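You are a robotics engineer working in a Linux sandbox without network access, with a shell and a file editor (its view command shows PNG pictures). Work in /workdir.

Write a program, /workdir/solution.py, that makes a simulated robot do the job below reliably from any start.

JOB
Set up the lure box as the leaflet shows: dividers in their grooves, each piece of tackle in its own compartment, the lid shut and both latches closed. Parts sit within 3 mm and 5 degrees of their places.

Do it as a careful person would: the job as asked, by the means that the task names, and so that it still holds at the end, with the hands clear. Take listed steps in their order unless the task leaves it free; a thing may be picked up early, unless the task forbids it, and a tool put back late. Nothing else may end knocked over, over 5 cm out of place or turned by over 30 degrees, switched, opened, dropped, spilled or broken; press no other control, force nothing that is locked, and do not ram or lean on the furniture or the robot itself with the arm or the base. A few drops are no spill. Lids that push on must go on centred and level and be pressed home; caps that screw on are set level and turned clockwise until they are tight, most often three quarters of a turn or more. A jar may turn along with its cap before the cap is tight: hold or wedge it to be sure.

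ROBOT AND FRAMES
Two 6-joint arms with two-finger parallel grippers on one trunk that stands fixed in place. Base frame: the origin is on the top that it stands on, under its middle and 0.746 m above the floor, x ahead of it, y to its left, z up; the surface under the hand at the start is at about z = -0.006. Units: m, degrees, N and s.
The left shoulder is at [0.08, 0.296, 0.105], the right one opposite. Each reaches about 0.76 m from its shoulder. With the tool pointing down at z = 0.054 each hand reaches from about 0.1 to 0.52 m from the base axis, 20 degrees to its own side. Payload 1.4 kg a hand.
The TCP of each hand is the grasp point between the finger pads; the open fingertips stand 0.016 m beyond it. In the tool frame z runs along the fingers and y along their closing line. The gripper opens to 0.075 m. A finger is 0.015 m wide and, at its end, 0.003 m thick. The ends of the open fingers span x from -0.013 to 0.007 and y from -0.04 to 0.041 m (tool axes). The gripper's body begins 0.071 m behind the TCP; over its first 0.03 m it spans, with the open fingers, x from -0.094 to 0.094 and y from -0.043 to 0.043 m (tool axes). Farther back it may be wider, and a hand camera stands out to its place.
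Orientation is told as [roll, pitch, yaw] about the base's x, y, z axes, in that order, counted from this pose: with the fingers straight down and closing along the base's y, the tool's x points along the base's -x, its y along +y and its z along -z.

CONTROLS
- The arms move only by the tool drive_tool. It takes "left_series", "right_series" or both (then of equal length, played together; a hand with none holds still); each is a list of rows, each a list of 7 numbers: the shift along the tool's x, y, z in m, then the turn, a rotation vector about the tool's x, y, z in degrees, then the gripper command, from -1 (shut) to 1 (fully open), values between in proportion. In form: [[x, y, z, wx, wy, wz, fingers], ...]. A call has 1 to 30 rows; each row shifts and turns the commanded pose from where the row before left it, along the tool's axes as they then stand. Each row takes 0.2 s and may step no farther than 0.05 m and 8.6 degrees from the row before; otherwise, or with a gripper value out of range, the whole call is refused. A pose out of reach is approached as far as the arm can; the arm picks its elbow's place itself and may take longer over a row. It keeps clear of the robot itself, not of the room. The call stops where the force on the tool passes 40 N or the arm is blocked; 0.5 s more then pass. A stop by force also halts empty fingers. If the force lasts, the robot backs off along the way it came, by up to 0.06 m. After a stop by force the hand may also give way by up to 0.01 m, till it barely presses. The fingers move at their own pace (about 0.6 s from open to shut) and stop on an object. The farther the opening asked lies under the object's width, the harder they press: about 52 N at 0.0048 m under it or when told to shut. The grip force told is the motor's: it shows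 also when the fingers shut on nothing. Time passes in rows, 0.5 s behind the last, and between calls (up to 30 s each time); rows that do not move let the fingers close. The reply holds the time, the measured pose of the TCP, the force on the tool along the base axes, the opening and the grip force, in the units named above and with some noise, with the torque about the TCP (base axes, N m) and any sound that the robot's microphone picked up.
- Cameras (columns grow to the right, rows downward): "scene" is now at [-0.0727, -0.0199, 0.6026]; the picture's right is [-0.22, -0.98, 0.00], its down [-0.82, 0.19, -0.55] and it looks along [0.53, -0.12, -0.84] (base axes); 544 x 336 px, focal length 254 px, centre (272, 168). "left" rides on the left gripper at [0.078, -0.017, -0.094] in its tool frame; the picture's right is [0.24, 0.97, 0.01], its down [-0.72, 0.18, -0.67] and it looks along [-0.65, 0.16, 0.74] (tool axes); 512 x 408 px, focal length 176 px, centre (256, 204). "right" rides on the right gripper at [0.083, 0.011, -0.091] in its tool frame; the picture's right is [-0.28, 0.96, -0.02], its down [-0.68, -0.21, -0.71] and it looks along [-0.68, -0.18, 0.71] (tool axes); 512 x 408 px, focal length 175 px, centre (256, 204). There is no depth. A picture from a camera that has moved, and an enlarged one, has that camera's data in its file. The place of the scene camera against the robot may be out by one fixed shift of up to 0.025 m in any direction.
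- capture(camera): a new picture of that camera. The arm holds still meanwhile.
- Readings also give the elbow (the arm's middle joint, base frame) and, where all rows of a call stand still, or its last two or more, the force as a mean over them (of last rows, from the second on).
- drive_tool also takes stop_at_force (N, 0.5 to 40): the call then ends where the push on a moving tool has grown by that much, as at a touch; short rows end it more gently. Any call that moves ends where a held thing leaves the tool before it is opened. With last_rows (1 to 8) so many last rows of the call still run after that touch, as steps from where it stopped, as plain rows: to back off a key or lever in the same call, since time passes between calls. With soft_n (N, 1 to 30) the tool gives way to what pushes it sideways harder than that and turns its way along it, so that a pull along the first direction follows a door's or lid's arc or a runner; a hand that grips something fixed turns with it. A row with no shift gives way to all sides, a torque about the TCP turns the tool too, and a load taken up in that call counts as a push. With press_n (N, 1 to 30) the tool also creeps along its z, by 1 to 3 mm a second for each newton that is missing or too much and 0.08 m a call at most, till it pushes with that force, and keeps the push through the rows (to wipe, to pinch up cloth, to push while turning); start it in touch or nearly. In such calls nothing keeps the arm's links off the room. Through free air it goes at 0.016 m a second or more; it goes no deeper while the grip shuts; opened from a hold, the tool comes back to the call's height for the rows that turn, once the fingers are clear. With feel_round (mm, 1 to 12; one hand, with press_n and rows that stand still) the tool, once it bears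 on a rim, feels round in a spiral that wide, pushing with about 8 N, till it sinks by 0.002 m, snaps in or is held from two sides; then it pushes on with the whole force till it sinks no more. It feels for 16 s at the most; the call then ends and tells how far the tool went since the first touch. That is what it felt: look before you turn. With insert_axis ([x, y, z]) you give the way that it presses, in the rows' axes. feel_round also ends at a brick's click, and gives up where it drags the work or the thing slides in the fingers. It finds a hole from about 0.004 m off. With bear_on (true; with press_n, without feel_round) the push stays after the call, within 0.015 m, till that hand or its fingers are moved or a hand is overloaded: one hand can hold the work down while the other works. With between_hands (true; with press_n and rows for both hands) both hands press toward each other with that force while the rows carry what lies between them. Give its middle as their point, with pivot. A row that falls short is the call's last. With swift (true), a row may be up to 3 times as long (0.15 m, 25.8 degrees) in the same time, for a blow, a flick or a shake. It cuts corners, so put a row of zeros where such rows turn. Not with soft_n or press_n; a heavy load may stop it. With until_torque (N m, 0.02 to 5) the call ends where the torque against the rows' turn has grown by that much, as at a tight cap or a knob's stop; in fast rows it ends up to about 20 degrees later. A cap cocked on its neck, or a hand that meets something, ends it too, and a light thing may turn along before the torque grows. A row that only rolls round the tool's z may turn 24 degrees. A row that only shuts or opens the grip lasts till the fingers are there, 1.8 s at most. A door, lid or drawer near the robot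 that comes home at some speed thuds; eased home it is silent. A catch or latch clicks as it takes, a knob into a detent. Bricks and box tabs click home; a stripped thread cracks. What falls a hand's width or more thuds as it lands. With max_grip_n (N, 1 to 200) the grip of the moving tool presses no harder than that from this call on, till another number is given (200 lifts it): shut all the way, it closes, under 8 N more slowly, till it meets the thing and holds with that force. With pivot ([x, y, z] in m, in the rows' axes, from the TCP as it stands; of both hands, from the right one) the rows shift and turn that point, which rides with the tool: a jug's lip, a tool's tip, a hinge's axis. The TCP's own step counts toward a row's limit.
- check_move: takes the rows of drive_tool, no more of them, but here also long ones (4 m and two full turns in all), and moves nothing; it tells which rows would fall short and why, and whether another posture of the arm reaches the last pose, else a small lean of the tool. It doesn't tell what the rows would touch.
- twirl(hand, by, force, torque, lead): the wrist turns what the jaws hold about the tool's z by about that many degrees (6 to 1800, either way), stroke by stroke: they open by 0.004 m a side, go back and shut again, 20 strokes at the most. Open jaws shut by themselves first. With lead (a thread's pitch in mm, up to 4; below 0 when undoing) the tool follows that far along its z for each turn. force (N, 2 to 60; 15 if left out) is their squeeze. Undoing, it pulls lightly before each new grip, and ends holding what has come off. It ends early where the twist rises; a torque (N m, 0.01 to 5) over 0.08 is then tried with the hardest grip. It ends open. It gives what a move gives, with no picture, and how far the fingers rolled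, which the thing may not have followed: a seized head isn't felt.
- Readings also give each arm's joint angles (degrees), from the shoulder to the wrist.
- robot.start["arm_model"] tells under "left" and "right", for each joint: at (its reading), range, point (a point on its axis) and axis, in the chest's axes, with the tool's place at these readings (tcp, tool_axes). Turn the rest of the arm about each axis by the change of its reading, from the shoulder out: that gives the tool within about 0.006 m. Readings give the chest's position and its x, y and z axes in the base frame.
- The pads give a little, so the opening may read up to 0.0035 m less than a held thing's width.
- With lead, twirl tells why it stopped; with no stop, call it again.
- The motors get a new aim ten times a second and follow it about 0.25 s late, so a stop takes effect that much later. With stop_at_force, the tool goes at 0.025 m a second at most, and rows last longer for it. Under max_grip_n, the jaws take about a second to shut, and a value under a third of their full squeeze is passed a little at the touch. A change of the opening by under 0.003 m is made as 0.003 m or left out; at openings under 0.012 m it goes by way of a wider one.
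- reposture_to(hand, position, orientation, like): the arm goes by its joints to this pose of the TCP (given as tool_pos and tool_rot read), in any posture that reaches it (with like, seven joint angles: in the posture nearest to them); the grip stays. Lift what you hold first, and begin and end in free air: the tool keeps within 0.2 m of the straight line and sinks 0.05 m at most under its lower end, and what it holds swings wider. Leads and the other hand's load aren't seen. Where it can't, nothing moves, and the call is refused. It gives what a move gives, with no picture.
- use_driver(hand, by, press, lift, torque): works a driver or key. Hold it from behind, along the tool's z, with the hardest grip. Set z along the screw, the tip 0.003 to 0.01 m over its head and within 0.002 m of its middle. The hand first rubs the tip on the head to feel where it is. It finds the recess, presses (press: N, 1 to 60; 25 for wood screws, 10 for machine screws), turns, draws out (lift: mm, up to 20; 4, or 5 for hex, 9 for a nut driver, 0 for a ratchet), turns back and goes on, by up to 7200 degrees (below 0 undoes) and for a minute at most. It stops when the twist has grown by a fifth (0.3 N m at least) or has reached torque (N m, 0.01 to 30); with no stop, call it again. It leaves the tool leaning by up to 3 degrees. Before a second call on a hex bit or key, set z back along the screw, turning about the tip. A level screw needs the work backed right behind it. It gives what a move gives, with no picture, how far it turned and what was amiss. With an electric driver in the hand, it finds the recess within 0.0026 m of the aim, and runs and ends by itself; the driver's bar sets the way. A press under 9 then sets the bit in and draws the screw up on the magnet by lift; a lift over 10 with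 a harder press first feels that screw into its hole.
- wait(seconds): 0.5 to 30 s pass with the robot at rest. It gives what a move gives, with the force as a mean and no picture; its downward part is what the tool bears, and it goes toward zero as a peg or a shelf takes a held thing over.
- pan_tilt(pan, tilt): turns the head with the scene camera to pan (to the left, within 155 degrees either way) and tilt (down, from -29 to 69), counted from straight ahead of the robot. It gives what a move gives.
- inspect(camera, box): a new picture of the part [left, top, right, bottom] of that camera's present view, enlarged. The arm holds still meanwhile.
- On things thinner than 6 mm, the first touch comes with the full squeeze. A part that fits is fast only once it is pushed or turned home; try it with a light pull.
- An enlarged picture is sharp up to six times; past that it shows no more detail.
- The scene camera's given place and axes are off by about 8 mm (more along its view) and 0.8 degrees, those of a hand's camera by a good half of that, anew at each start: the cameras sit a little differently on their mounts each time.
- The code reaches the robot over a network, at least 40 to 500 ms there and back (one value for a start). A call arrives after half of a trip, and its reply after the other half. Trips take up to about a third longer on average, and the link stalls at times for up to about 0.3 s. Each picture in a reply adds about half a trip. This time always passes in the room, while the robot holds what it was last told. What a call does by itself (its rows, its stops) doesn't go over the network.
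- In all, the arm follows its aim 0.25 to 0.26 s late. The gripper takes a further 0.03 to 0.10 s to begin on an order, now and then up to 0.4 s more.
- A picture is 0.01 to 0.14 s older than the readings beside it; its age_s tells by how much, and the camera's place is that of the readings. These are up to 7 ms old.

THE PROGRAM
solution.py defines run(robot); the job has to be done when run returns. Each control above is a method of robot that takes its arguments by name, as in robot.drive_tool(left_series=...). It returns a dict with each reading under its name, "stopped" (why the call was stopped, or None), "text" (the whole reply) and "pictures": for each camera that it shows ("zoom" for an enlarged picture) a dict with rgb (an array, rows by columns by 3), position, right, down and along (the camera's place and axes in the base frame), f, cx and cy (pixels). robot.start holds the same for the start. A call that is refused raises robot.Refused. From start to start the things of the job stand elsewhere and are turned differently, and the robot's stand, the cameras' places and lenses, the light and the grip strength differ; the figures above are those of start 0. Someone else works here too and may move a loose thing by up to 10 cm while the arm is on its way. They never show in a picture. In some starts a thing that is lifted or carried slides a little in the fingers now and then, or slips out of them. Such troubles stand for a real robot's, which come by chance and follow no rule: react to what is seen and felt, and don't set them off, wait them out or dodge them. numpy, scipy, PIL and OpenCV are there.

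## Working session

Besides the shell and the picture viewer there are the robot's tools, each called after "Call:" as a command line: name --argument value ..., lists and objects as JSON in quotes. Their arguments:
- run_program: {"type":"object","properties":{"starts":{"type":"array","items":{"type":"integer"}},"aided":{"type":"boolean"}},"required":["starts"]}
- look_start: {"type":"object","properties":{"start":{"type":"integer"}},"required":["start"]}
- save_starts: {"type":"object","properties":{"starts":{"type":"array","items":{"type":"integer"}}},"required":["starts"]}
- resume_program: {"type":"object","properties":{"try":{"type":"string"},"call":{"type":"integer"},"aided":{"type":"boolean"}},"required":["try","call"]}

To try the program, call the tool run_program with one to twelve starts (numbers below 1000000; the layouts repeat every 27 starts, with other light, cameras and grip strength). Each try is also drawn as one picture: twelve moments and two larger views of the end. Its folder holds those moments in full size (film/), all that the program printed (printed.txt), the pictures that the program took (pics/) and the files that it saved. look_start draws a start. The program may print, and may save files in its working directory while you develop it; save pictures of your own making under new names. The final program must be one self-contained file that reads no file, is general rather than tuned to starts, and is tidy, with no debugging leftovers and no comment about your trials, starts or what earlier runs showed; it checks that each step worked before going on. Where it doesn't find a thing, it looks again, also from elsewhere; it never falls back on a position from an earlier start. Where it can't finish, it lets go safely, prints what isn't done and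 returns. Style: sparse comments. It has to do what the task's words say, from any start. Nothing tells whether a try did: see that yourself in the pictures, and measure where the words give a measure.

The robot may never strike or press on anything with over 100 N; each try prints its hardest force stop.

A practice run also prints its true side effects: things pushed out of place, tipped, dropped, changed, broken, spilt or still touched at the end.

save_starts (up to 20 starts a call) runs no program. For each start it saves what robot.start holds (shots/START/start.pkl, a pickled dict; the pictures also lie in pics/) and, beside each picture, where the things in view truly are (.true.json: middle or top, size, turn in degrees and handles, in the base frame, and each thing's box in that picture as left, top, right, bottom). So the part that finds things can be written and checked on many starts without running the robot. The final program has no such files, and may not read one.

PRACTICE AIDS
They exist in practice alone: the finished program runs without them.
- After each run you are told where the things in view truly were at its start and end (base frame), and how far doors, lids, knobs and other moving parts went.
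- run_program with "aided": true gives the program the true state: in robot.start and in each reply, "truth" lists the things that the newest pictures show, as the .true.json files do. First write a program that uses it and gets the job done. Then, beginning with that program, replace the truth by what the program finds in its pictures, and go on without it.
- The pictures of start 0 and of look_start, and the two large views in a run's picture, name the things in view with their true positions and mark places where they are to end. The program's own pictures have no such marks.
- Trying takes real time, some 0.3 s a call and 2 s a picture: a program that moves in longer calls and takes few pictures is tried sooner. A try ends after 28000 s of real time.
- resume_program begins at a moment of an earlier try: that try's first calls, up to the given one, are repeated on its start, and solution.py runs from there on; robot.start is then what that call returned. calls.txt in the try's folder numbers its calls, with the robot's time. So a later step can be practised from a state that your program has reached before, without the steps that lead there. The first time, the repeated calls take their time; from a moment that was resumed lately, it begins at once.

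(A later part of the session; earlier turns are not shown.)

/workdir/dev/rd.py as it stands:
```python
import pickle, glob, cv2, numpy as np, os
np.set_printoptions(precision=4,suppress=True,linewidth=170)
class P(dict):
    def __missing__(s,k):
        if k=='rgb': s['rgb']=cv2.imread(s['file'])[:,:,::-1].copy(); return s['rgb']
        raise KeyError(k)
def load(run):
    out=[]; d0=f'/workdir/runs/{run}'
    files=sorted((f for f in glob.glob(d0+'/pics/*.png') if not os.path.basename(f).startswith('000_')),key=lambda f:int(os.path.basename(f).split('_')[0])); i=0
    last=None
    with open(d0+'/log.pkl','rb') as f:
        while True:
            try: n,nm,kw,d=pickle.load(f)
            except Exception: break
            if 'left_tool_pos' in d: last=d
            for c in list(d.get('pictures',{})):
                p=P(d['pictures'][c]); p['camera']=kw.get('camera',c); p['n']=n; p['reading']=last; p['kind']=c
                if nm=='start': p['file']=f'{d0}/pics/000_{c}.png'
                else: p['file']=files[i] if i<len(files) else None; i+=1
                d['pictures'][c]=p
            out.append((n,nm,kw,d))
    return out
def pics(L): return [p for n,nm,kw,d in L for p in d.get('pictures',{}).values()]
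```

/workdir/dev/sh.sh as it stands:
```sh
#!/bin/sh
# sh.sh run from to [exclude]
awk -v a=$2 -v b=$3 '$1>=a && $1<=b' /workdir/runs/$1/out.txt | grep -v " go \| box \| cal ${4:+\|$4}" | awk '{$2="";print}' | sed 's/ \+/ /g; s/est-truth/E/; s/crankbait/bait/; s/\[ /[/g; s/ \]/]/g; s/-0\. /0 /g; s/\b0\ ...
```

```bash
cd /workdir; cat dev/p7_plan.py
```

```text
# ---------------------------------------------------------------- choosing grasps

PAD = np.array([-0.001, 0.0, TIP - 0.005])
TILTS = (0, -8, -15, -22, -30, -36, -42, -43.5, -45, -48, -51, 10, 20, 30, 40)
Hold = namedtuple('Hold', 'merit arm tilt lean yaw out')


def leeway(way):
    """The degrees by which these joint settings stay off the joints' limits and off the stretched elbow."""
    return np.minimum(np.array(way) - Q_LOW - [0, 0, 19, 0, 0, 0], Q_HIGH - way).min()


def grasp(thing, T, hold):
    """The tool's pose for a hold on the thing at T. The flattest holds, for the farthest reach, stay short of its middle."""
    R = rz(hold.yaw) @ rx(hold.lean) @ DOWN @ ry(hold.tilt)
    low = ((FINGER[:, :3] - PAD) @ (R[2] * [1, 0, 1]) - FINGER[:, 3]).min() - abs(R[2, 1]) * (thing.width + thing.slack) / 2
    short = ramp(hold.tilt, -42, -45) * (0.003 + 0.2 * thing.width) * unit(R[:, 2] * [1, 1, 0])
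    return T @ pose(max(thing.grip, 0.0025 - low) * UP - R @ PAD - short, R)


def offset_in(tool, G):
    """How far a thing sits off its hold when the fingers close at tool instead of G; they centre it on their line."""
    miss = inv(tool) @ G
    return pose(miss[:3, 3] * [1, 0, 1], rot(rotvec(miss[:3, :3]) * [0, 1, 0]))


def rated(thing, T, hold, space, boxed):
    """The hold with its merit (about the clearance in mm) and its way out, or None where it is impossible."""
    G, best = grasp(thing, T, hold), None
    q = hold.arm.solve(G, 2)
    room, own = (-1, -1) if q is None else space.gaps(q)
    if min(room, own) < -0.001:
        return None
    ways = [0.05 * UP] if boxed else [0.035 * UP] + [0.03 * unit(UP - 2 * G[:3, 2]) + 0.005 * UP] * (not isinstance(thing, Divider))
    for out in ways:
        above = hold.arm.solve(shifted(G, out), 2)
        if above is not None:
            least, own_least = np.minimum((room, own), space.gaps(above))
            limit = min(leeway([q, above]), 10)
            merit = (1000 * min(3 * least + 0.004 if boxed else least, 0.012, own_least / 2, 0.0015 * limit) +
                     0.2 * limit - 0.03 * abs(hold.tilt) - 0.15 * abs(hold.lean) - 2 * ramp(hold.tilt, -42, -45) - ramp(q[2], 48, 28))
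            if min(least, own_least) > -0.001 and (best is None or merit > best.merit + 0.5):
                best = hold._replace(merit=merit, out=out)
    return best


def grip_space(scene, thing, arm, boxed):
    return scene.space(arm, min(OPEN, thing.width + (0.006 if boxed else thing.slack)), skip=[thing], dip=0.02, planning=True)


def much_alike(a, b):
    return a.arm is b.arm and abs(a.tilt - b.tilt) < 10 and abs(wrap(a.yaw - b.yaw)) < 20


def holds(scene, thing, T, boxed, styles=None):
    """All holds on the thing at T, best first; those that have failed count less. A style is (arm, tilt, lean)."""
    styles = styles or list(itertools.product(scene.rig.able, TILTS, thing.leans))
    spaces = {arm: grip_space(scene, thing, arm, boxed) for arm in {style[0] for style in styles}}
    found = [rated(thing, T, Hold(0, *style, yaw, None), spaces[style[0]], boxed) for style in styles for yaw in thing.yaws]
    found = [hold._replace(merit=hold.merit - 1.5 * sum(much_alike(hold, other) for other in thing.failed)) for hold in found if hold]
    return sorted(found, key=lambda hold: -hold.merit)


def styles_of(found, count):
    """The best few styles of each arm among these holds."""
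    styles = list(dict.fromkeys(hold[1:4] for hold in found))
    return [s for k, s in enumerate(styles) if sum(better[0] is s[0] for better in styles[:k]) < count]


def top(found):
    return found[0][0] if found else -np.inf


def pairs(thing, firsts, lasts):
    """(merit, first, last) for the holds at two places that are one and the same in the hand, best first."""
    def kind(hold):
        return hold[1:4 if thing.alike else 5]

    best = {kind(hold): hold for hold in reversed(lasts)}
    found = [(a, best[kind(a)]) for a in firsts if kind(a) in best]
    return sorted([(min(a.merit, b.merit) + 0.1 * (a.merit + b.merit) - 3 * (not a.arm.calibrated), a, b) for a, b in found],
                  key=lambda leg: -leg[0])


def stopover(scene, thing, firsts, lasts, spots):
    """A place on the table where the thing can be taken anew: (merit, the legs that lead there, its pose)."""
    styles, (P, room), best = [styles_of(firsts, 4), styles_of(lasts, 3)], spots, (-np.inf, [], None)
    if not (firsts and lasts):
        return best
    start = firsts[0].arm.T if scene.where(thing) is None else scene.where(thing)
    cost = 0.08 * (norm(P - start[:3, 3], axis=1) + norm(P - scene.B[:3, 3], axis=1)) - np.minimum(room, 0.11)
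    for arm, tilt, _ in (styles[0][0], styles[1][0]):
        cost += 4 * (norm(P[:, :2] - ARM_BASE[arm.side][:2], axis=1) - 0.33 + 0.003 * tilt) ** 2
    for k in range(min(len(P), 70)):
        p = P[np.argmin(cost)]
        cost += 0.1 * np.exp(-(norm(P - p, axis=1) / 0.025) ** 2)
        for yaw in [0] if thing.alike else range(0, 360, 30):
            S = pose(p, rz(yaw))
            there = pairs(thing, firsts, holds(scene, thing, S, False, styles[0]))
            onward = there and pairs(thing, holds(scene, thing, S, False, styles[1]), lasts)
            if onward:
                merits = top(there), top(onward)
                best = max(best, (0.8 * min(merits) + 0.2 * max(merits), there, S), key=lambda found: found[0])
        if best[0] > min(top(firsts), top(lasts)) - 0.2 * k:
            break
    return best


# ---------------------------------------------------------------- sliding the box or the rack

Slide = namedtuple('Slide', 'merit goal handle hold in_the_way')


def poses_around(T, reach, step, turns):
    """Poses near T, each with the length of the way there."""
    steps = np.arange(-reach, reach + 1e-6, step)
    return [(np.hypot(x, y) + 0.002 * abs(a), nudged(T, [x, y, 0, 0, 0, rad(a)])) for x in steps for y in steps for a in turns]


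def best_slide(scene, body, goals, worth, view, movable):
    """The best slide of a body to one of the goals (cost, pose); worth(scene) rates the outcome, up to 10.

    Only the movable tackle may be in its way.
    """
    start, outline = scene.pose_of(body), OUTLINES[body]
    loose = [t for t in scene.dividers + scene.tackle if t.T is not None]
    solids = Solids([t.solid(t.T) for t in loose] + scene.supposing(body, pose(9 * UP)).blocks(loose) + FRAME)
    view, options = scene.mask(view, [(T, half + 0.01, r) for T, half, r in scene.blocks()]), []
    needed = np.minimum(solids.distances(apply(start, outline[:, :3])).min(1) - 0.002, 0.016)
    for cost, goal in goals:
        swept = np.vstack([apply(T, outline[:, :3]) for T in between(start, goal, 7)[1:]])
        hit = solids.distances(swept).min(1) < needed
        in_the_way = list(itertools.compress(loose, hit))
        if not hit[len(loose):].any() and all(t in movable for t in in_the_way):
            strange = (gather([view], 'pale', swept[swept[:, 2] < scene.z + 0.03], 1.0) < 0.3).mean()
            options.append((cost + 0.15 * len(in_the_way) + 2 * strange, goal, in_the_way))
    best = Slide(-12, None, None, None, None)
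    for cost, goal, in_the_way in sorted(options, key=lambda option: option[0]):
        if 10 - 30 * cost <= best.merit:
            break
        merit = min(worth(scene.supposing(body, goal)), 10) - 30 * cost
        for k, handle in enumerate(HANDLES[body]):
            if merit - 0.1 * k <= best.merit:
                break
            found = None
            for there in (scene.supposing(body, T) for T in between(start, goal, 3)):
                here = holds(there, handle, there.where(handle), body == 'box', found and styles_of(found, 20))
                found = here if found is None else [first._replace(merit=m) for m, first, _ in pairs(handle, found, here)]
                if not found:
                    break
            if merit - 0.1 * k + min(top(found) - 7, 0) > best.merit:
                best = Slide(merit - 0.1 * k + min(top(found) - 7, 0), goal, handle, found[0], in_the_way)
    return best if best.hold else None


# ---------------------------------------------------------------- strokes for the lid and the latches

CAGE, CAGE_DEPTH, PINCH = 0.06, 0.02, 0.045
Stroke = namedtuple('Stroke', 'merit arm style')


def fingertips(B, point, lean, yaw, tilt):
    """The tool's pose with the fingertips' middle at a point of the box."""
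    R = rx(lean) @ ry(tilt) @ rz(yaw) @ DOWN
    return B @ pose(point - TIP * R[:, 2], R)


def lid_stroke(B, x, first_lean, last_lean, yaw, tilt, end=0):
    """Comes down over the lid's edge with open fingers, and takes it along to the angle end."""
    poses = []
    for angle in np.arange(LID_OPEN + 4, end, -5):
        lean = np.interp(angle, [20, LID_OPEN], [last_lean, first_lean])
        aside = (CAGE / 2 - 0.002) * np.clip((90 - angle) / 20, -1, 1)
        tips = apply(lid_frame(pose(), angle), [x, -LID, 0.002]) + rx(lean) @ [0, aside, -CAGE_DEPTH]
        poses.append(fingertips(B, tips + max(0, BOX[2] + 0.004 + np.sin(rad(lean)) * CAGE / 2 - tips[2]) * UP, lean, yaw, tilt))
    away = [shifted(poses[-1], B[:3, :3] @ d) for d in ([0, -0.022, 0.002], [0, -0.025, 0.025])]
    return [shifted(poses[0], 0.04 * B[:3, :3] @ rx(first_lean) @ UP)] + poses + away * (end == 0)


def lid_styles():
    lid, hand = Solids([lid_block(pose(), 90), tab_block(pose(), 90)]), np.vstack([PALM, HEEL, *STALK.values()]) * [1, 0, 1, 1]
    for x, yaw, tilt in itertools.product((-0.118, 0.118, -0.082, 0.082, -0.046, 0.046), (0, 180), range(-60, 61, 10)):
        if lid.clearance(moved(fingertips(pose(), apply(lid_frame(pose(), 90), [x, CAGE_DEPTH - LID, 0]), 0, yaw, tilt), hand)) > 0.006:
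            for first, last in itertools.product((-20, -35, -5, 10), (35, 20, 5, -10)):
                yield 0.08 * abs(tilt) + 0.08 * abs(first + 20) + 0.25 * (35 - last), (x, first, last, yaw, tilt)


def latch_stroke(B, x, lean, yaw, tilt):
    """Swings a latch up against the lid with the back of the shut fingers."""
    poses, thickness = [], 0.002 + 0.004 * abs(np.sin(rad(yaw)))
    for angle in np.linspace(LATCH_OPEN, 7, 10):
        lip = apply(latch_frame(pose(), x, angle), [0, -0.009, 0.0295])
        poses.append(fingertips(B, lip - rx(lean) @ [0, thickness, np.interp(angle, [7, 50], [0.01, 0.015])], lean, yaw, tilt))
    out = -B[:3, 1]
    return ([shifted(poses[0], 0.014 * out + 0.04 * B[:3, :3] @ rx(lean) @ UP), shifted(poses[0], 0.011 * out)] + poses +
            [shifted(poses[-1], 0.008 * out), shifted(poses[-1], 0.01 * out + 0.035 * UP)])


def pinch_stroke(B, x, lean, yaw, tilt):
    """Sets one finger on the lid and the other before the latch."""
    T = fingertips(B, np.array([x, -0.063, LID_TOP]) - rx(lean) @ [0, PINCH / 2, 0], lean, yaw, tilt)
    return [shifted(T, 0.035 * B[:3, :3] @ rx(lean) @ UP), T]


def latch_styles(x, leans=(25, 15, 5, -5), yaws=range(0, -181, -30)):
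    for lean, yaw, tilt in itertools.product(leans, yaws, range(-40, 41, 10)):
        yield 0.15 * abs(tilt) + 0.4 * abs(lean - leans[0]) + 2 * abs(np.sin(rad(yaw))), (x, lean, yaw, tilt)


def strokes(scene, stroke, styles, width, skip):
    """The ways to make a stroke, best first. A style is (cost, the stroke's arguments)."""
    found, styles = [], sorted(styles)
    for arm in scene.rig.able:
        space = scene.space(arm, width, skip=skip, dip=0.02, planning=True)
        for cost, style in styles:
            merit = 22 - cost - 6 * (not arm.calibrated)
            if len(found) > 5 and merit < found[5].merit:
                break
            poses = stroke(scene.B, *style)
            poses = poses[:-1:1 + len(poses) // 10] + poses[-1:]
            way = list(itertools.takewhile(lambda q: q is not None, (arm.solve(T, 3) for T in poses)))
            if len(way) == len(poses):
                room, own = np.min([space.gaps(q) for q in way], axis=0)
                if min(room, own) > 0:
                    merit += 1000 * min(room, own / 2, 0.002 * leeway(way), 0.02) + 0.1 * min(leeway(way), 20) - 22
                    found = sorted(found + [Stroke(merit, arm, style)], key=lambda s: -s.merit)
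    return found


def latch_room(scene):
    """How well the arms get at the latches."""
    return min(top(strokes(scene, latch_stroke, latch_styles(x), 0, ['lid', x])) for x in LATCHES)
```

```bash
cd /workdir; cat dev/p4_rig.py
```

```text
# ---------------------------------------------------------------- the robot: calibration, arms, cameras

class Trouble(Exception):
    """A step that did not work."""


BARRED = 'it would meet the robot'


class Calibration:
    """What is known of the box's pose and of the errors of the joints and cameras, refined picture by picture."""

    BOX, SCENE, ARM = slice(0, 4), slice(4, 13), {'left': slice(13, 33), 'right': slice(33, 53)}
    JITTER = np.array([0.08] * 6 + [0.0003] * 3 + [0.0015] * 3)

    def __init__(self, start):
        arm = [1.5] * 3 + [2.2] * 3 + [0.04, 0.06, 0.3] + [0.006] * 3 + [0.007] * 3 + [0.02] * 3 + [0.003, 0.006]
        self.cov = np.diag(np.square([0, 0, 0.007, 0] + [0.014] * 3 + [0.006] * 3 + [0.012] * 3 + arm + arm))
        self.x, self.rough_box = np.zeros(len(self.cov)), pose([0, 0, -0.006])
        self.mount = {side: inv(fk(side, read_joints(start, side))) @ camera_pose(start['pictures'][side])
                      for side in ARM_BASE}
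        # Amid the work the errors nearly cancel at the fingertips.
        for side, turn in (('left', -20), ('right', 20)):
            q = np.array([turn, 10.0, 95, 75, 0, 0])
            tips = np.array([self.tool(side, q, x)[:3, 3] for x in np.eye(len(self.x) + 1, len(self.x)) * 1e-6])
            J = (tips[:-1] - tips[-1]).T / 1e-6
            self.cov -= self.cov @ J.T @ np.linalg.inv(J @ self.cov @ J.T + np.eye(3) * 0.004 ** 2) @ J @ self.cov

    def box(self, x=None):
        b = (self.x if x is None else x)[self.BOX]
        return nudged(self.rough_box, [b[0], b[1], b[2], 0, 0, b[3]])

    def joint_errors(self, side, torques, x=None):
        a = (self.x if x is None else x)[self.ARM[side]]
        return a[:6] + np.r_[0, a[6:9], 0, 0] * torques + np.array([0, 0, 0, 0.18, 0.1, 0]) * np.tanh(torques / 0.1)

    def stand(self, side, x=None):
        """How the arm truly stands against its nominal place."""
        a = (self.x if x is None else x)[self.ARM[side]]
        return nudged(pose(ARM_BASE[side]), [*a[15:19], a[19] - 0.015, 0]) @ pose(-ARM_BASE[side])

    def tool(self, side, q, x=None):
        return self.stand(side, x) @ fk(side, q + self.joint_errors(side, weight_torques(side, q), x))

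    def hand_camera(self, side, x=None):
        return nudged(self.mount[side], (self.x if x is None else x)[self.ARM[side]][9:15])

    def camera(self, view, x=None, jitter=np.zeros(12)):
        x = self.x if x is None else x
        if view.camera == 'scene':
            s = x[self.SCENE]
            return nudged(shifted(view.told, s[:3]) @ nudged(pose(), s[3:]), jitter[6:])
        return nudged(self.tool(view.camera, view.q + jitter[:6], x) @ self.hand_camera(view.camera, x), jitter[6:])

    def reset_box(self, T):
        """Starts afresh from a rough pose; the table's height is kept."""
        free = [0, 1, 3]
        self.rough_box = pose([*T[:2, 3], self.rough_box[2, 3]], T[:3, :3])
        self.x[free], self.cov[free], self.cov[:, free] = 0, 0, 0
        self.loosen_box(0.05, 12)

    def move_box(self, T):
        self.x[[0, 1, 3]] += gap(self.box(), T)[[0, 1, 5]]

    def loosen_box(self, shift, turn):
        self.cov[self.BOX, self.BOX] += np.diag(np.square([shift, shift, 0, rad(turn)]))

    def learn(self, view, place, bands, reach, least):
        """Takes in one picture of a known shape; place(x, jitter) is its pose in the camera."""
        n = len(self.x)
        prior = np.diag(np.r_[np.zeros(n), self.JITTER ** 2])
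        prior[:n, :n] = self.cov
        step, cov, quality = fit_bands([(view, lambda y: place(self.x + y[:n], y[n:]), bands)], prior, reach)
        if quality > least:
            self.x, self.cov = self.x + step[:n], cov[:n, :n]
            view.T = self.camera(view, jitter=step[n:])
        return quality

    def learn_box(self, view, bands, reach, least=0.4):
        return self.learn(view, lambda x, jitter: inv(self.camera(view, x, jitter)) @ self.box(x), bands, reach, least)


class Space:
    """Where one arm is free to be, with its fingers opened to width and a load (balls in the tool's frame).

    Fingers and load may come nearer to the table, at the height floor, by dip.
    """

    frame, travel = Solids(FRAME), np.array([0.01, 0.01, 0.008, 0.005, 0.004, 0.0025])

    def __init__(self, arm, blocks, floor, width, load=None, dip=0.0):
        self.side, self.stand, self.shunned, self.solids = arm.side, arm.stand, arm.shunned, Solids(blocks)
        parts = hand_parts(arm.side, width)
        tips = np.vstack(parts[:2] + ([] if load is None else [load]))
        self.hand = np.vstack([tips] + parts[2:4] + [p + [0, 0, 0, 0.002] for p in parts[4:]])
        self.floor = floor - dip * (np.arange(len(self.hand) + 3) < len(tips))

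    def gaps(self, q):
        """The least distances to the room and to the robot itself."""
        T, (wrist, forearm, upper) = link_parts(self.side, q, self.stand)
        hand = np.vstack([moved(T, self.hand), wrist + [0, 0, 0, 0.005]])
        room = min((hand[:, 2] - hand[:, 3] - self.floor).min(), self.solids.clearance(hand))
        if room < -0.003:
            return room, 0.0
        a, d = upper[0, :3], upper[-1, :3] - upper[0, :3]
        nearest = a + np.clip((hand[:, :3] - a) @ d / (d @ d), 0, 1)[:, None] * d
        own = min((norm(hand[:, :3] - nearest, axis=1) - hand[:, 3]).min() - 0.038,
                  self.frame.clearance(hand), self.frame.clearance(forearm))
        for far in [norm((q - shunned) * self.travel) for shunned in self.shunned]:
            own = min(own - 0.003 * (far < 0.04), 0.4 * far - 0.004)
        return min(room, self.solids.clearance(np.vstack([forearm, upper[1:]])) - 0.005), own

    def clearance(self, q):
        room, own = self.gaps(q)
        return min(room, own - 0.004)

    def passes(self, a, b, need):
        """Whether the straight way between two joint settings keeps need(q) clear."""
        length, s = np.abs(b - a) @ self.travel + 1e-9, 0.0
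        while s < length:
            q = a + (b - a) * s / length
            room = self.clearance(q)
            if room < need(q):
                return False
            s += max(0.008, room)
        return True

    def route(self, a, b, margin):
        """Joint waypoints from a to b, or None. Near its ends the way may be as tight as they are."""
        if self.gaps(b)[1] < -0.003:
            return None
        ends = [(q, fk(self.side, q), self.clearance(q) - 0.002) for q in (a, b)]

        def need(q):
            p = fk(self.side, q)[:3, 3]
            return min(margin, *(room + 0.15 * norm(p - T[:3, 3]) for _, T, room in ends))

        if self.passes(a, b, need):
            return [a, b]
        rng = np.random.default_rng(1)
        trees = [[(a, None)], [(b, None)]]
        low = np.array([min(a[0], b[0]) - 25, -50, 40, 0, -50, -115])
        high = np.array([max(a[0], b[0]) + 25, 60, 130, 86, 50, 115])
        for turn in range(500):
            goal, tips = np.clip(rng.uniform(low, high), Q_LOW + 4, Q_HIGH - 4), [None, None]
            for k in (turn % 2, 1 - turn % 2):
                node = min(trees[k], key=lambda n: np.abs(n[0] - goal) @ [2, 2, 2, 1, 1, 0.5])
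                while node[0] is not goal:
                    d = goal - node[0]
                    q = goal if np.abs(d).max() <= 15 else node[0] + d * 15 / np.abs(d).max()
                    if not self.passes(q, node[0], need):
                        break
                    node = (q, node)
                    trees[k].append(node)
                tips[k], goal = node, node[0]
            if tips[0][0] is tips[1][0]:
                halves = [[], []]
                for half, node in zip(halves, tips):
                    while node:
                        half.append(node[0])
                        node = node[1]
                return self.shortened(halves[0][::-1] + halves[1][1:], need, rng)
        return None

    def shortened(self, way, need, rng):
        for _ in range(25):
            i, j = np.sort(rng.integers(len(way), size=2))
            if j > i + 1 and self.passes(way[i], way[j], need):
                way[i:j + 1] = np.linspace(way[i], way[j], j - i + 1)
        return way


class Arm:
    """One arm. Poses and joint angles are true ones; the errors of the readings and the friction are made up for."""

    PLAY = np.array([0.18, 0.05, 0.0, 0.03, 0.08, 0.05])
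    STIFFNESS = rad([80, 80, 80, 10, 10, 10])

    def __init__(self, rig, side):
        self.rig, self.side = rig, side
        self.command = read_pose(rig.reply, side)
        self.read = read_joints(rig.reply, side)
        self.aim, self.links, self.sense = self.read.copy(), self.read.copy(), np.zeros(6)
        self.opening, self.calibrated, self.refused, self.shunned = OPEN, False, None, []
        self.parked = np.array([-125.0, 0, 65, 75, 0, 0] if side == 'right' else [self.read[0], -15, 70, 70, 0, 0])
        self.update(self.read)

    def update(self, read):
        self.read, self.width = read, self.rig.reply[self.side + '_gripper_width']
        self.links = np.clip(self.links, read - self.PLAY, read + self.PLAY)

    @property
    def q(self):
        return self.links + self.rig.known.joint_errors(self.side, weight_torques(self.side, self.links))

    @property
    def stand(self):
        return self.rig.known.stand(self.side)

    @property
    def T(self):
        return self.tool(self.q)

    @property
    def other(self):
        return self.rig.arms['left' if self.side == 'right' else 'right']

    def tool(self, q):
        return self.stand @ fk(self.side, q)

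    def parts(self, q=None):
        T, links = link_parts(self.side, self.q if q is None else q, self.stand)
        return [moved(T, part) for part in hand_parts(self.side, self.width)] + links

    def solve(self, T, margin=1.0):
        q = ik(self.side, inv(self.stand) @ T)
        if q is None:
            return None
        read = q - self.rig.known.joint_errors(self.side, np.array([0, 8, 5.5, 0.1, 0, 0]))
        return q if (read > Q_LOW + margin).all() and (read < Q_HIGH - margin).all() and read[2] > 21 + margin else None

    def aim_for(self, q, sense):
        """The joint command under which the arm, coming in these senses, rests at q."""
        torques = weight_torques(self.side, q)
        friction = np.array([0.4, 0.3, 0.2, 0.6, 0.5, 0.55]) + np.array([0, 0.1, 0.12, 0.35, 0.5, 0]) * np.abs(torques)
        sag = np.array([0, 0.02, 0.02, 0.3, 0.55, 0]) * torques
        return q - self.rig.known.joint_errors(self.side, torques) + sense * (friction + self.PLAY) - sag

    def rows(self, poses):
        """Rows for these poses, rounded as the robot rounds them, and the commands before and after each."""
        rows, commands = [], [self.command]
        for T in poses:
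            D = inv(commands[-1]) @ T
            shift, turn = D[:3, 3].round(4), deg(rotvec(D[:3, :3])).round(2)
            rows.append(np.r_[shift, turn, 2 * self.opening / OPEN - 1].tolist())
            commands.append(commands[-1] @ pose(shift, rot(rad(turn))))
        return {self.side + '_series': rows}, commands

    def send(self, aims, step=0.04, rest=1, **options):
        """Drives through joint commands. Returns why the call was stopped, or None."""
        last, before = self.aim, fk(self.side, self.aim) if aims else self.command
        poses = between(self.command, before, int(apart(self.command, before) / 0.004 + 1.9))[1:]
        visited = [last] * len(poses)
        for aim in aims:
            aim = np.clip(aim, np.maximum(Q_LOW + 0.1, [-180, -180, 18, -180, -180, -180]), Q_HIGH - 0.1)
            for n in range(1, 400):
                part = [fk(self.side, q) for q in np.linspace(last, aim, n + 1)[1:]]
                moves = np.array([gap(A, B) for A, B in zip([before] + part, part)])
                if norm(moves[:, :3], axis=1).max() < step and deg(norm(moves[:, 3:], axis=1)).max() < min(8.3, step * 300):
                    break
            poses, visited = poses + part, visited + list(np.linspace(last, aim, n + 1)[1:])
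            last, before = aim, part[-1]
        space = Space(self, [around(part) for part in self.other.parts()], -1.0, OPEN)
        tight = any(min(space.gaps(q)) < 0.035 for q in visited[::-2])
        poses, visited = poses + [before] * rest, visited + [last] * rest
        for first in range(0, len(poses), 30):
            rows, commands = self.rows(poses[first:first + 30])
            short = tight and re.search(r'fall short: rows? (\d+)', self.rig.call('check_move', **rows)['text'])
            if short:
                log('BARRED', self.rig.robot.last_text[:200])
                self.refused = visited[first + int(short.group(1)) - 1]
                return BARRED
            reply = self.rig.call('drive_tool', **rows, **options)
            short = re.search(r'arm can: rows? (\d+).*?short by ([\d.]+) m and ([\d.]+)', reply['text'])
            if reply['stopped']:
                self.command, self.aim, self.sense = read_pose(reply, self.side), self.read.copy(), np.zeros(6)
                return reply['stopped']
            if short:
                log('SHORT', short.group(0))
                A, B = commands[int(short.group(1)) - 1:][:2]
                left = (float(short.group(2)) + 0.1 * rad(float(short.group(3)))) / (norm(gap(A, B).reshape(2, 3), axis=1) @ [1, 0.1] + 1e-6)
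                self.command, self.aim, self.sense = nudged(A, gap(A, B) * max(0, 1 - left)), self.read.copy(), np.zeros(6)
                self.refused = visited[first + int(short.group(1)) - 1]
                return BARRED
            self.command, self.aim = commands[-1], visited[first + len(commands) - 2]
        return None

    def follow(self, way, step=0.04, **options):
        aims, last = [], self.q
        passed = np.vstack([last] + [np.linspace(a, b, 40) for a, b in zip([last] + way, way)])
        for q in way:
            going = np.abs(q - last) > 0.06
            self.sense = np.where(going, np.sign(q - last), self.sense)
            last = np.where(going, q, last)
            aims.append(self.aim_for(q, self.sense))
        stopped = self.send(aims, step, **options)
        if stopped == BARRED:
            self.shunned.append(passed[np.argmin(norm((passed - self.refused) * Space.travel, axis=1))])
        return stopped

    def glide(self, *poses, step=0.01, start=None, **options):
        """Moves along straight lines through these poses, as far as they are in reach."""
        way = []
        for A, B in zip((self.T if start is None else start,) + poses, poses):
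            move = gap(A, B)
            n = int(max(norm(move[:3]) / 0.008, deg(norm(move[3:])) / 3)) + 1
            way += [self.solve(nudged(A, move * k / n), -3.0) for k in range(1, n + 1)]
        return self.follow(list(itertools.takewhile(lambda q: q is not None, way)), step, **options)

    def settle(self, T, within=0.0007, tries=5):
        """Works off what the friction has left of a move. Returns the distance that remains."""
        for attempt in range(tries + 1):
            miss = gap(self.T, T)
            if attempt == tries or (norm(miss[:3]) < within and norm(miss[3:]) < within * 15):
                return norm(miss[:3])
            weight = np.array([1, 1, 1, 0.08, 0.08, 0.08])
            J = jacobian(self.side, self.q) * weight[:, None]
            moving = np.ones(6, bool)
            for least in (0.05, 0.1, None):
                turn = np.linalg.solve((J * moving).T @ (J * moving) + np.eye(6) * 0.0004 ** 2, (J * moving).T @ (weight * miss))
                if least:
                    moving &= np.abs(turn) > least
            sense = np.where(moving, np.sign(turn), self.sense)
            usual = self.aim_for(self.q + turn, sense)
            aim = np.where(sense == self.sense, np.clip(self.aim + turn, usual - 0.7, usual + 0.7), usual - 0.15 * sense)
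            self.sense = sense
            if self.send([aim]):
                return norm(gap(self.T, T)[:3])

    def press(self, T, point, force):
        """Stays at T while a point of the tool pushes with this force. The soft joints are loaded so that it does not skid."""
        q = self.solve(T, -5)
        q = self.q if q is None else q
        torques = deg(jacobian(self.side, q)).T @ np.r_[force, np.cross(T[:3, :3] @ point, force)]
        self.sense = np.where(np.abs(torques) > 1, np.sign(torques), 0.0)
        aim = self.aim_for(q, self.sense)
        return self.send([aim, aim + torques / self.STIFFNESS], 0.004, rest=3)

    def set_fingers(self, opening, force=None):
        self.opening = float(np.clip(opening, 0, OPEN))
        self.send([], rest=1, **({} if force is None else {'max_grip_n': force}))
        for _ in range(3):
            before = self.width
            if abs(before - self.opening) < 0.001:
                break
            self.send([], rest=2)
            if abs(self.width - before) < 0.0005:
                break

    def has(self, thing):
        return self.opening == 0 and max(0.0006, 0.7 * thing.width - 0.002) < self.width < 1.2 * thing.width + 0.002


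class Rig:
    def __init__(self, robot):
        self.robot, self.reply = robot, robot.start
        self.known = Calibration(robot.start)
        self.arms = {side: Arm(self, side) for side in ('right', 'left')}
        self.lenses = dict(robot.start['pictures'])
        self.able, self.sounds = list(self.arms.values()), []

    def call(self, name, **arguments):
        reply = getattr(self.robot, name)(**arguments)
        if reply.get('heard'):
            self.sounds.append(str(reply['heard']))
        if 'right_tool_pos' in reply:
            self.reply = reply
            for arm in self.arms.values():
                arm.update(read_joints(reply, arm.side))
        return reply

    def view(self, camera, pic, white=None):
        view = View(pic, None)
        view.camera, view.told = camera, camera_pose(pic)
        if camera != 'scene':
            arm = self.arms[camera]
            arm.update(joints_near(camera, arm.read, view.told @ inv(self.known.mount[camera]), 0.5))
            view.q = arm.links
        view.T = self.known.camera(view)
        for side, arm in self.arms.items():
            for k, part in enumerate(arm.parts()):
                if side != camera or k != 6:
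                    view.hide(part, 0.002 if side == camera and k < 6 else 0.008)
        for solid in FRAME:
            view.hide(corners(solid))
        view.white = table_colour(view) if white is None else white
        return view

    def wide(self, camera):
        self.lenses[camera] = self.call('capture', camera=camera)['pictures'][camera]
        return self.view(camera, self.lenses[camera])

    def turn_head(self, pan, tilt):
        self.call('pan_tilt', pan=float(np.clip(pan, -150, 150)), tilt=float(np.clip(tilt, 0, 68)))
        return self.wide('scene')

    def close_up(self, whole, points, tiles=1):
        """An enlarged picture of these points in the latest wide view, put together from up to so many tiles."""
        left, top, w, h = cv2.boundingRect(whole.paint(np.zeros_like(whole.hidden), points))
        span, middle = np.array([w, h]), np.array([left + w / 2, top + h / 2])
        grids = [np.array([i, j]) for i in (1, 2, 3) for j in (1, 2, 3) if i * j <= tiles]
        grid = min(grids, key=lambda g: max(1 / 6, ((span / g + 2) / whole.size).max()) * g.prod() ** 0.15)
        share = max(((span / grid + 2) / whole.size).max(), 1 / 6)
        if min(w, h) < 2 or share > 0.85:
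            return whole
        size = np.round(whole.size * share).astype(int)
        total = np.minimum((size - 2) * grid + 2, whole.size)
        corner = np.clip(np.round(middle - total / 2), 0, whole.size - total).astype(int)
        mosaic = None
        for i, j in np.ndindex(*grid):
            at = corner + (total - size) * [i, j] // np.maximum(grid - 1, 1)
            tile = self.call('inspect', camera=whole.camera, box=np.r_[at, at + size].tolist())['pictures']['zoom']
            gain = (whole.rgb[at[1]:at[1] + size[1], at[0]:at[0] + size[0]].mean((0, 1)) + 1) / (np.mean(tile['rgb'], (0, 1)) + 1)
            if mosaic is None:
                shape = tuple((total * tile['f'] / whole.f).astype(int))
                mosaic = dict(tile, rgb=np.zeros(shape[::-1] + (3,), np.float32))
            A = np.float32([[1, 0, mosaic['cx'] - tile['cx']], [0, 1, mosaic['cy'] - tile['cy']]])
            here = cv2.warpAffine(np.ones(tile['rgb'].shape[:2], np.float32), A, shape) > 0.01
            mosaic['rgb'][here] = cv2.warpAffine(np.float32(tile['rgb'] * gain), A, shape, borderMode=cv2.BORDER_REPLICATE)[here]
        view = self.view(whole.camera, mosaic, whole.white)
        view.T = whole.T @ inv(whole.told) @ view.told
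        return view
```

```bash
cd /workdir; sh dev/sh.sh 035_start228 505 600 | head -60
```

```text
558 TROUBLE the swivel tub is not where it was
558 plan swivel tub 14.000 13.340 16.008
561 found white bait [0.097 -0.139 -0.] 4.560 0.571 0.180
562 sight 0.004
```

```bash
cd /workdir; sh dev/sh.sh 035_start228 400 760 | head -60; grep -n "swivel" runs/035_start228/*.txt | grep -v out.txt | head; ls runs/035_start228
```

```text
402 seat yellow bobber 0.523 [-0.9 -2.9 0 0 0 0.] E [-2.6 1. 0.]
402 plan yellow bobber 8.848 9.278 10.661
406 seat yellow bobber 0.654 [1.1 -3. 0 0 0 0.] E [-0.5 0.9 0.]
406 take yellow bobber 8.848 right (-15, 0, 0) 3.312 moved [1.7 -0.1 0 0 0 -0.] E [-0.5 0.9 0.]
406 TROUBLE the yellow bobber is not where it was
406 plan yellow bobber 10.425 9.289 11.261
409 seat yellow bobber 0.532 [-0.9 -2.6 0 0 0 0.] E [-2.5 1.2 0.]
409 take yellow bobber 10.425 right (-15, 0, 180) 6.676 moved [-1.9 0.5 0 0 0 0.1] E [-2.5 1.2 0.]
415 gripped 0.001 29.600 [1.8, 0.7, 0.9]
418 set [0.426 0.217 1.016]
422 seat yellow bobber 0.539 [0.1 -1. 0 0 0 0.] E [-3.2 1.3 0.]
422 == stow the swivel tub
422 plan swivel tub 12.920 13.340 3.214
430 stopover 13.205 [0.2 -0.16 -0.001]
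459 sight 0.602
459 take swivel tub 12.920 left (-36, 0, 15) 12.920 moved [-3. -0.9 -0.3 0 0 0.] E [0.7 3.9 -0.7]
462 BARRED left hand would fall short: row 1 (row 1: the arm would meet the robot's body; short by 0.005 m and 1.0 degrees; no clear posture reaches the last po
464 gripped 0.004 30.400 [0.2, 0.9, 2.1]
471 BARRED left hand would fall short: row 14, 15 (row 14: the arm would meet the robot's body; short by 0.004 m and 0.0 degrees; no clear posture reaches the l
474 plan swivel tub 14.000 13.340 16.008
477 found orange bait [0.279 -0.199 -0.] -131.232 0.606 0.266
478 sight 0.050
558 TROUBLE the swivel tub is not where it was
558 plan swivel tub 14.000 13.340 16.008
561 found white bait [0.097 -0.139 -0.] 4.560 0.571 0.180
562 sight 0.004
638 TROUBLE the swivel tub is not where it was
638 plan swivel tub 14.000 13.340 16.008
641 found white bait [0.102 -0.137 -0.] 11.048 0.712 0.231
642 sight 0.009
720 TROUBLE the swivel tub is not where it was
720 plan swivel tub 14.000 13.340 16.008
724 found orange bait [0.284 -0.201 -0.] -120.863 0.698 0.404
724 found white bait [0.104 -0.138 -0.] 3.853 0.864 0.239
725 sight 0.009
runs/035_start228/printed.txt:1:Could not stow the swivel tub: the swivel tub is not where it was.
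runs/035_start228/printed.txt:2:Not done: stow the swivel tub; stow the leader spool; stow the orange crankbait; stow the blue crankbait; stow the white crankbait; put the box back; put the divider block back; check the tackle; shut the lid; close the left latch; close the right latch.
calls.txt
film
film.png
log.pkl
out.txt
pics
printed.txt
solution.py
```

```bash
cd /workdir; sed -n 459,480p runs/035_start228/calls.txt | cut -c1-220; awk '$1>=459 && $1<=480' runs/035_start228/out.txt | cut -c1-260; cat dev/v.py
```

```text
459 765.7 s inspect
460 766.2 s check_move
461 768.6 s drive_tool
462 768.9 s check_move
463 770.9 s drive_tool
464 772.0 s drive_tool
465 772.3 s check_move
466 774.5 s drive_tool
467 775.1 s check_move
468 782.0 s drive_tool
469 782.2 s check_move
470 785.4 s drive_tool
471 785.7 s check_move
472 787.3 s drive_tool
473 787.6 s check_move
474 789.6 s drive_tool
475 795.4 s drive_tool
476 802.2 s drive_tool
477 802.5 s capture
478 803.1 s inspect
479 804.9 s pan_tilt
480 805.2 s capture
459 765 sight 0.602
459 765 take swivel tub 12.920 left (-36, 0, 15) 12.920 moved [-3.  -0.9 -0.3  0.   0.   0. ] est-truth [ 0.7  3.9 -0.7] yaw 0.0 tilt 0
462 769 BARRED left hand would fall short: row 1 (row 1: the arm would meet the robot's body; short by 0.005 m and 1.0 degrees; no clear posture reaches the last pose from here; it does with the tool turned by [-4.0
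464 772 gripped None 0.004 30.400 [0.2, 0.9, 2.1]
470 785 go left [-81.  46.  55.  72. -35. -79.] 32 None
471 785 BARRED left hand would fall short: row 14, 15 (row 14: the arm would meet the robot's body; short by 0.004 m and 0.0 degrees; no clear posture reaches the last pose from here; it does with the tool turned by
474 790 plan swivel tub 14.000 13.340 16.008
475 795 go left [ -1. -15.  70.  70.   0.   0.] 2 None
476 802 go right [ 52. -24. 136.  54.  16.  50.] 2 None
477 802 found orange crankbait [ 0.279 -0.199 -0.   ] -131.232 0.606 0.266
478 802 sight 0.050
"""v.py run call... : the pictures of these calls"""
import sys
from rd import *
import os
if os.path.exists('/tmp/a.png'): os.remove('/tmp/a.png')
def sheet(ims,w=480,h=380,per=3):
    out=[]
    for im in ims:
        k=min(w/im.shape[1],h/im.shape[0]); im=cv2.resize(im,None,fx=k,fy=k,interpolation=cv2.INTER_AREA); out.append(cv2.copyMakeBorder(im,0,h+1-im.shape[0],0,w+1-im.shape[1],0))
    out+=[out[0]*0]*(-len(out)%per if len(out)>per else 0)
    cv2.imwrite('/tmp/a.png',np.vstack([np.hstack(out[i:i+per]) for i in range(0,len(out),per)]))
if __name__=='__main__':
    ims=[]
    for a in sys.argv[1:]:
        if '_' in a: P={p['n']:p for p in pics(load(a))}; continue
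        a=str(min(P,key=lambda n:abs(n-int(a)-.1))); im=cv2.imread(P[int(a)]['file']); im=(255*(im/255)**.75).astype('u1'); cv2.putText(im,a,(5,20),0,.6,(255,0,255),2); ims.append(im)
    sheet(ims)
```

```bash
cd /workdir/dev; python3 v.py 035_start228 477 478 480; cat p1_body.py
```

```text
# ---------------------------------------------------------------- solids: blocks, and balls (x, y, z, radius)

def beads(a, b, n):
    return np.linspace(np.array(a, float), np.array(b, float), n)


def moved(T, balls):
    return np.c_[apply(T, balls[:, :3]), balls[:, 3]]


def block(T, lo, hi, rounding=0.0):
    """The span from lo to hi in the frame T; its upright edges may be rounded."""
    lo, hi = np.array(lo, float), np.array(hi, float)
    return T @ pose((lo + hi) / 2), (hi - lo) / 2, rounding


def drum(T, radius, bottom, top):
    return block(T, [-radius, -radius, bottom], [radius, radius, top], radius)


def around(balls):
    """A block that holds these balls."""
    middle = balls[:, :3].mean(0)
    axes = np.linalg.svd(balls[:, :3] - middle)[2].T
    local = (balls[:, :3] - middle) @ axes
    return block(pose(middle, axes), (local - balls[:, 3:]).min(0), (local + balls[:, 3:]).max(0))


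def corners(b):
    return apply(b[0], b[1] * np.array([[i, j, k] for i in (-1, 1) for j in (-1, 1) for k in (-1, 1)]))


class Solids:
    def __init__(self, blocks):
        self.blocks = list(blocks)
        self.T, self.half, self.rounding = (np.array([b[k] for b in blocks]) for k in range(3))

    def distances(self, P, pick=slice(None)):
        T, half, r = self.T[pick], self.half[pick], self.rounding[pick, None]
        d = np.abs((P[None] - T[:, None, :3, 3]) @ T[:, :3, :3]) - half[:, None]
        x, y, z = d[..., 0] + r, d[..., 1] + r, d[..., 2]
        flat = np.hypot(np.maximum(x, 0), np.maximum(y, 0)) + np.minimum(np.maximum(x, y), 0) - r
        return np.hypot(np.maximum(flat, 0), np.maximum(z, 0)) + np.minimum(np.maximum(flat, z), 0)

    def clearance(self, balls, most=0.05):
        """The least distance to any of the balls, counted up to most."""
        middle = balls[:, :3].mean(0)
        size = (norm(balls[:, :3] - middle, axis=1) + balls[:, 3]).max()
        near = self.distances(middle[None])[:, 0] < size + most
        return min(most, (self.distances(balls[:, :3], near) - balls[:, 3]).min()) if near.any() else most


# ---------------------------------------------------------------- the robot's body

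OPEN, TIP = 0.075, 0.0163


def finger_balls():
    """One finger, its pad in the plane y = 0: a triangle that thickens towards the hand."""
    z, back, front, thick = np.array([[-60, -50, -40, -20, -10, 0, 16], [-94, -66, -50, -33, -27, -20, -5],
                                      [12.5, 11.7, 11, 9.4, 8.7, 8, 6], [23, 22, 18, 10.5, 6.5, 4.3, 2.4]]) / 1000
    rows = []
    for h in np.array([15, 11, 7, 3, -1, -5, -10, -15, -21, -28, -37, -48]) / 1000:
        r = np.interp(h, z, thick) / 2
        rows.append(beads([np.interp(h, z, back) + r, r, h, r], [np.interp(h, z, front) - r, r, h, r], 3 + int(h < 5)))
    return np.vstack(rows)


FINGER = finger_balls()
HEEL = beads([-0.088, 0.012, -0.069, 0.012], [0.002, 0.012, -0.069, 0.012], 6)
PALM = np.array([[x, y, -0.086, 0.018] for x in (-0.081, -0.056, -0.032, -0.007) for y in (-0.029, 0, 0.029)])
BARREL = beads([-0.044, 0, -0.115, 0.032], [-0.044, 0, -0.19, 0.032], 4)
STALK = {side: np.vstack([beads([0, 0, -0.125, 0.012], [0.09, y, -0.107, 0.012], 5), [0.09, y, -0.105, 0.026]])
         for side, y in (('left', -0.016), ('right', 0.016))}
MAST = [drum(pose(), 0.053, -0.02, 0.04), drum(pose(), 0.042, 0, 0.095), drum(pose([0, 0, 0.08], ry(-19.5)), 0.02, 0, 0.48)]
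FRAME = MAST + [block(pose(p * [1, 1, 0]), [-0.042, -0.107, -0.02], [0.039, 0.107, 0.009]) for p in ARM_BASE.values()] + [
    drum(pose(p * [1, 1, 0]), 0.04, 0, 0.13) for p in ARM_BASE.values()]


def hand_parts(side, width):
    finger, heel, flip = FINGER + [0, width / 2, 0, 0], HEEL + [0, width / 2, 0, 0], [1, -1, 1, 1]
    return [finger, finger * flip, heel, heel * flip, PALM, BARREL, STALK[side]]


def link_parts(side, q, stand):
    """The tool's pose, and the wrist, forearm and upper arm."""
    T, (_, shoulder, elbow, wrist, knuckle, _), axes = chain(side, q)
    crook = elbow + 0.06 * rot(rad(FORE_BEND - 90) * axes[1]) @ unit(wrist - elbow)
    joint = np.array([[*wrist, 0.045], [*knuckle, 0.04], [*(knuckle - 0.06 * axes[4]), 0.042]])
    parts = [joint, beads([*crook, 0.05], [*wrist, 0.036], 7), beads([*shoulder, 0.042], [*elbow, 0.048], 7)]
    return stand @ T, [moved(stand, part) for part in parts]
```

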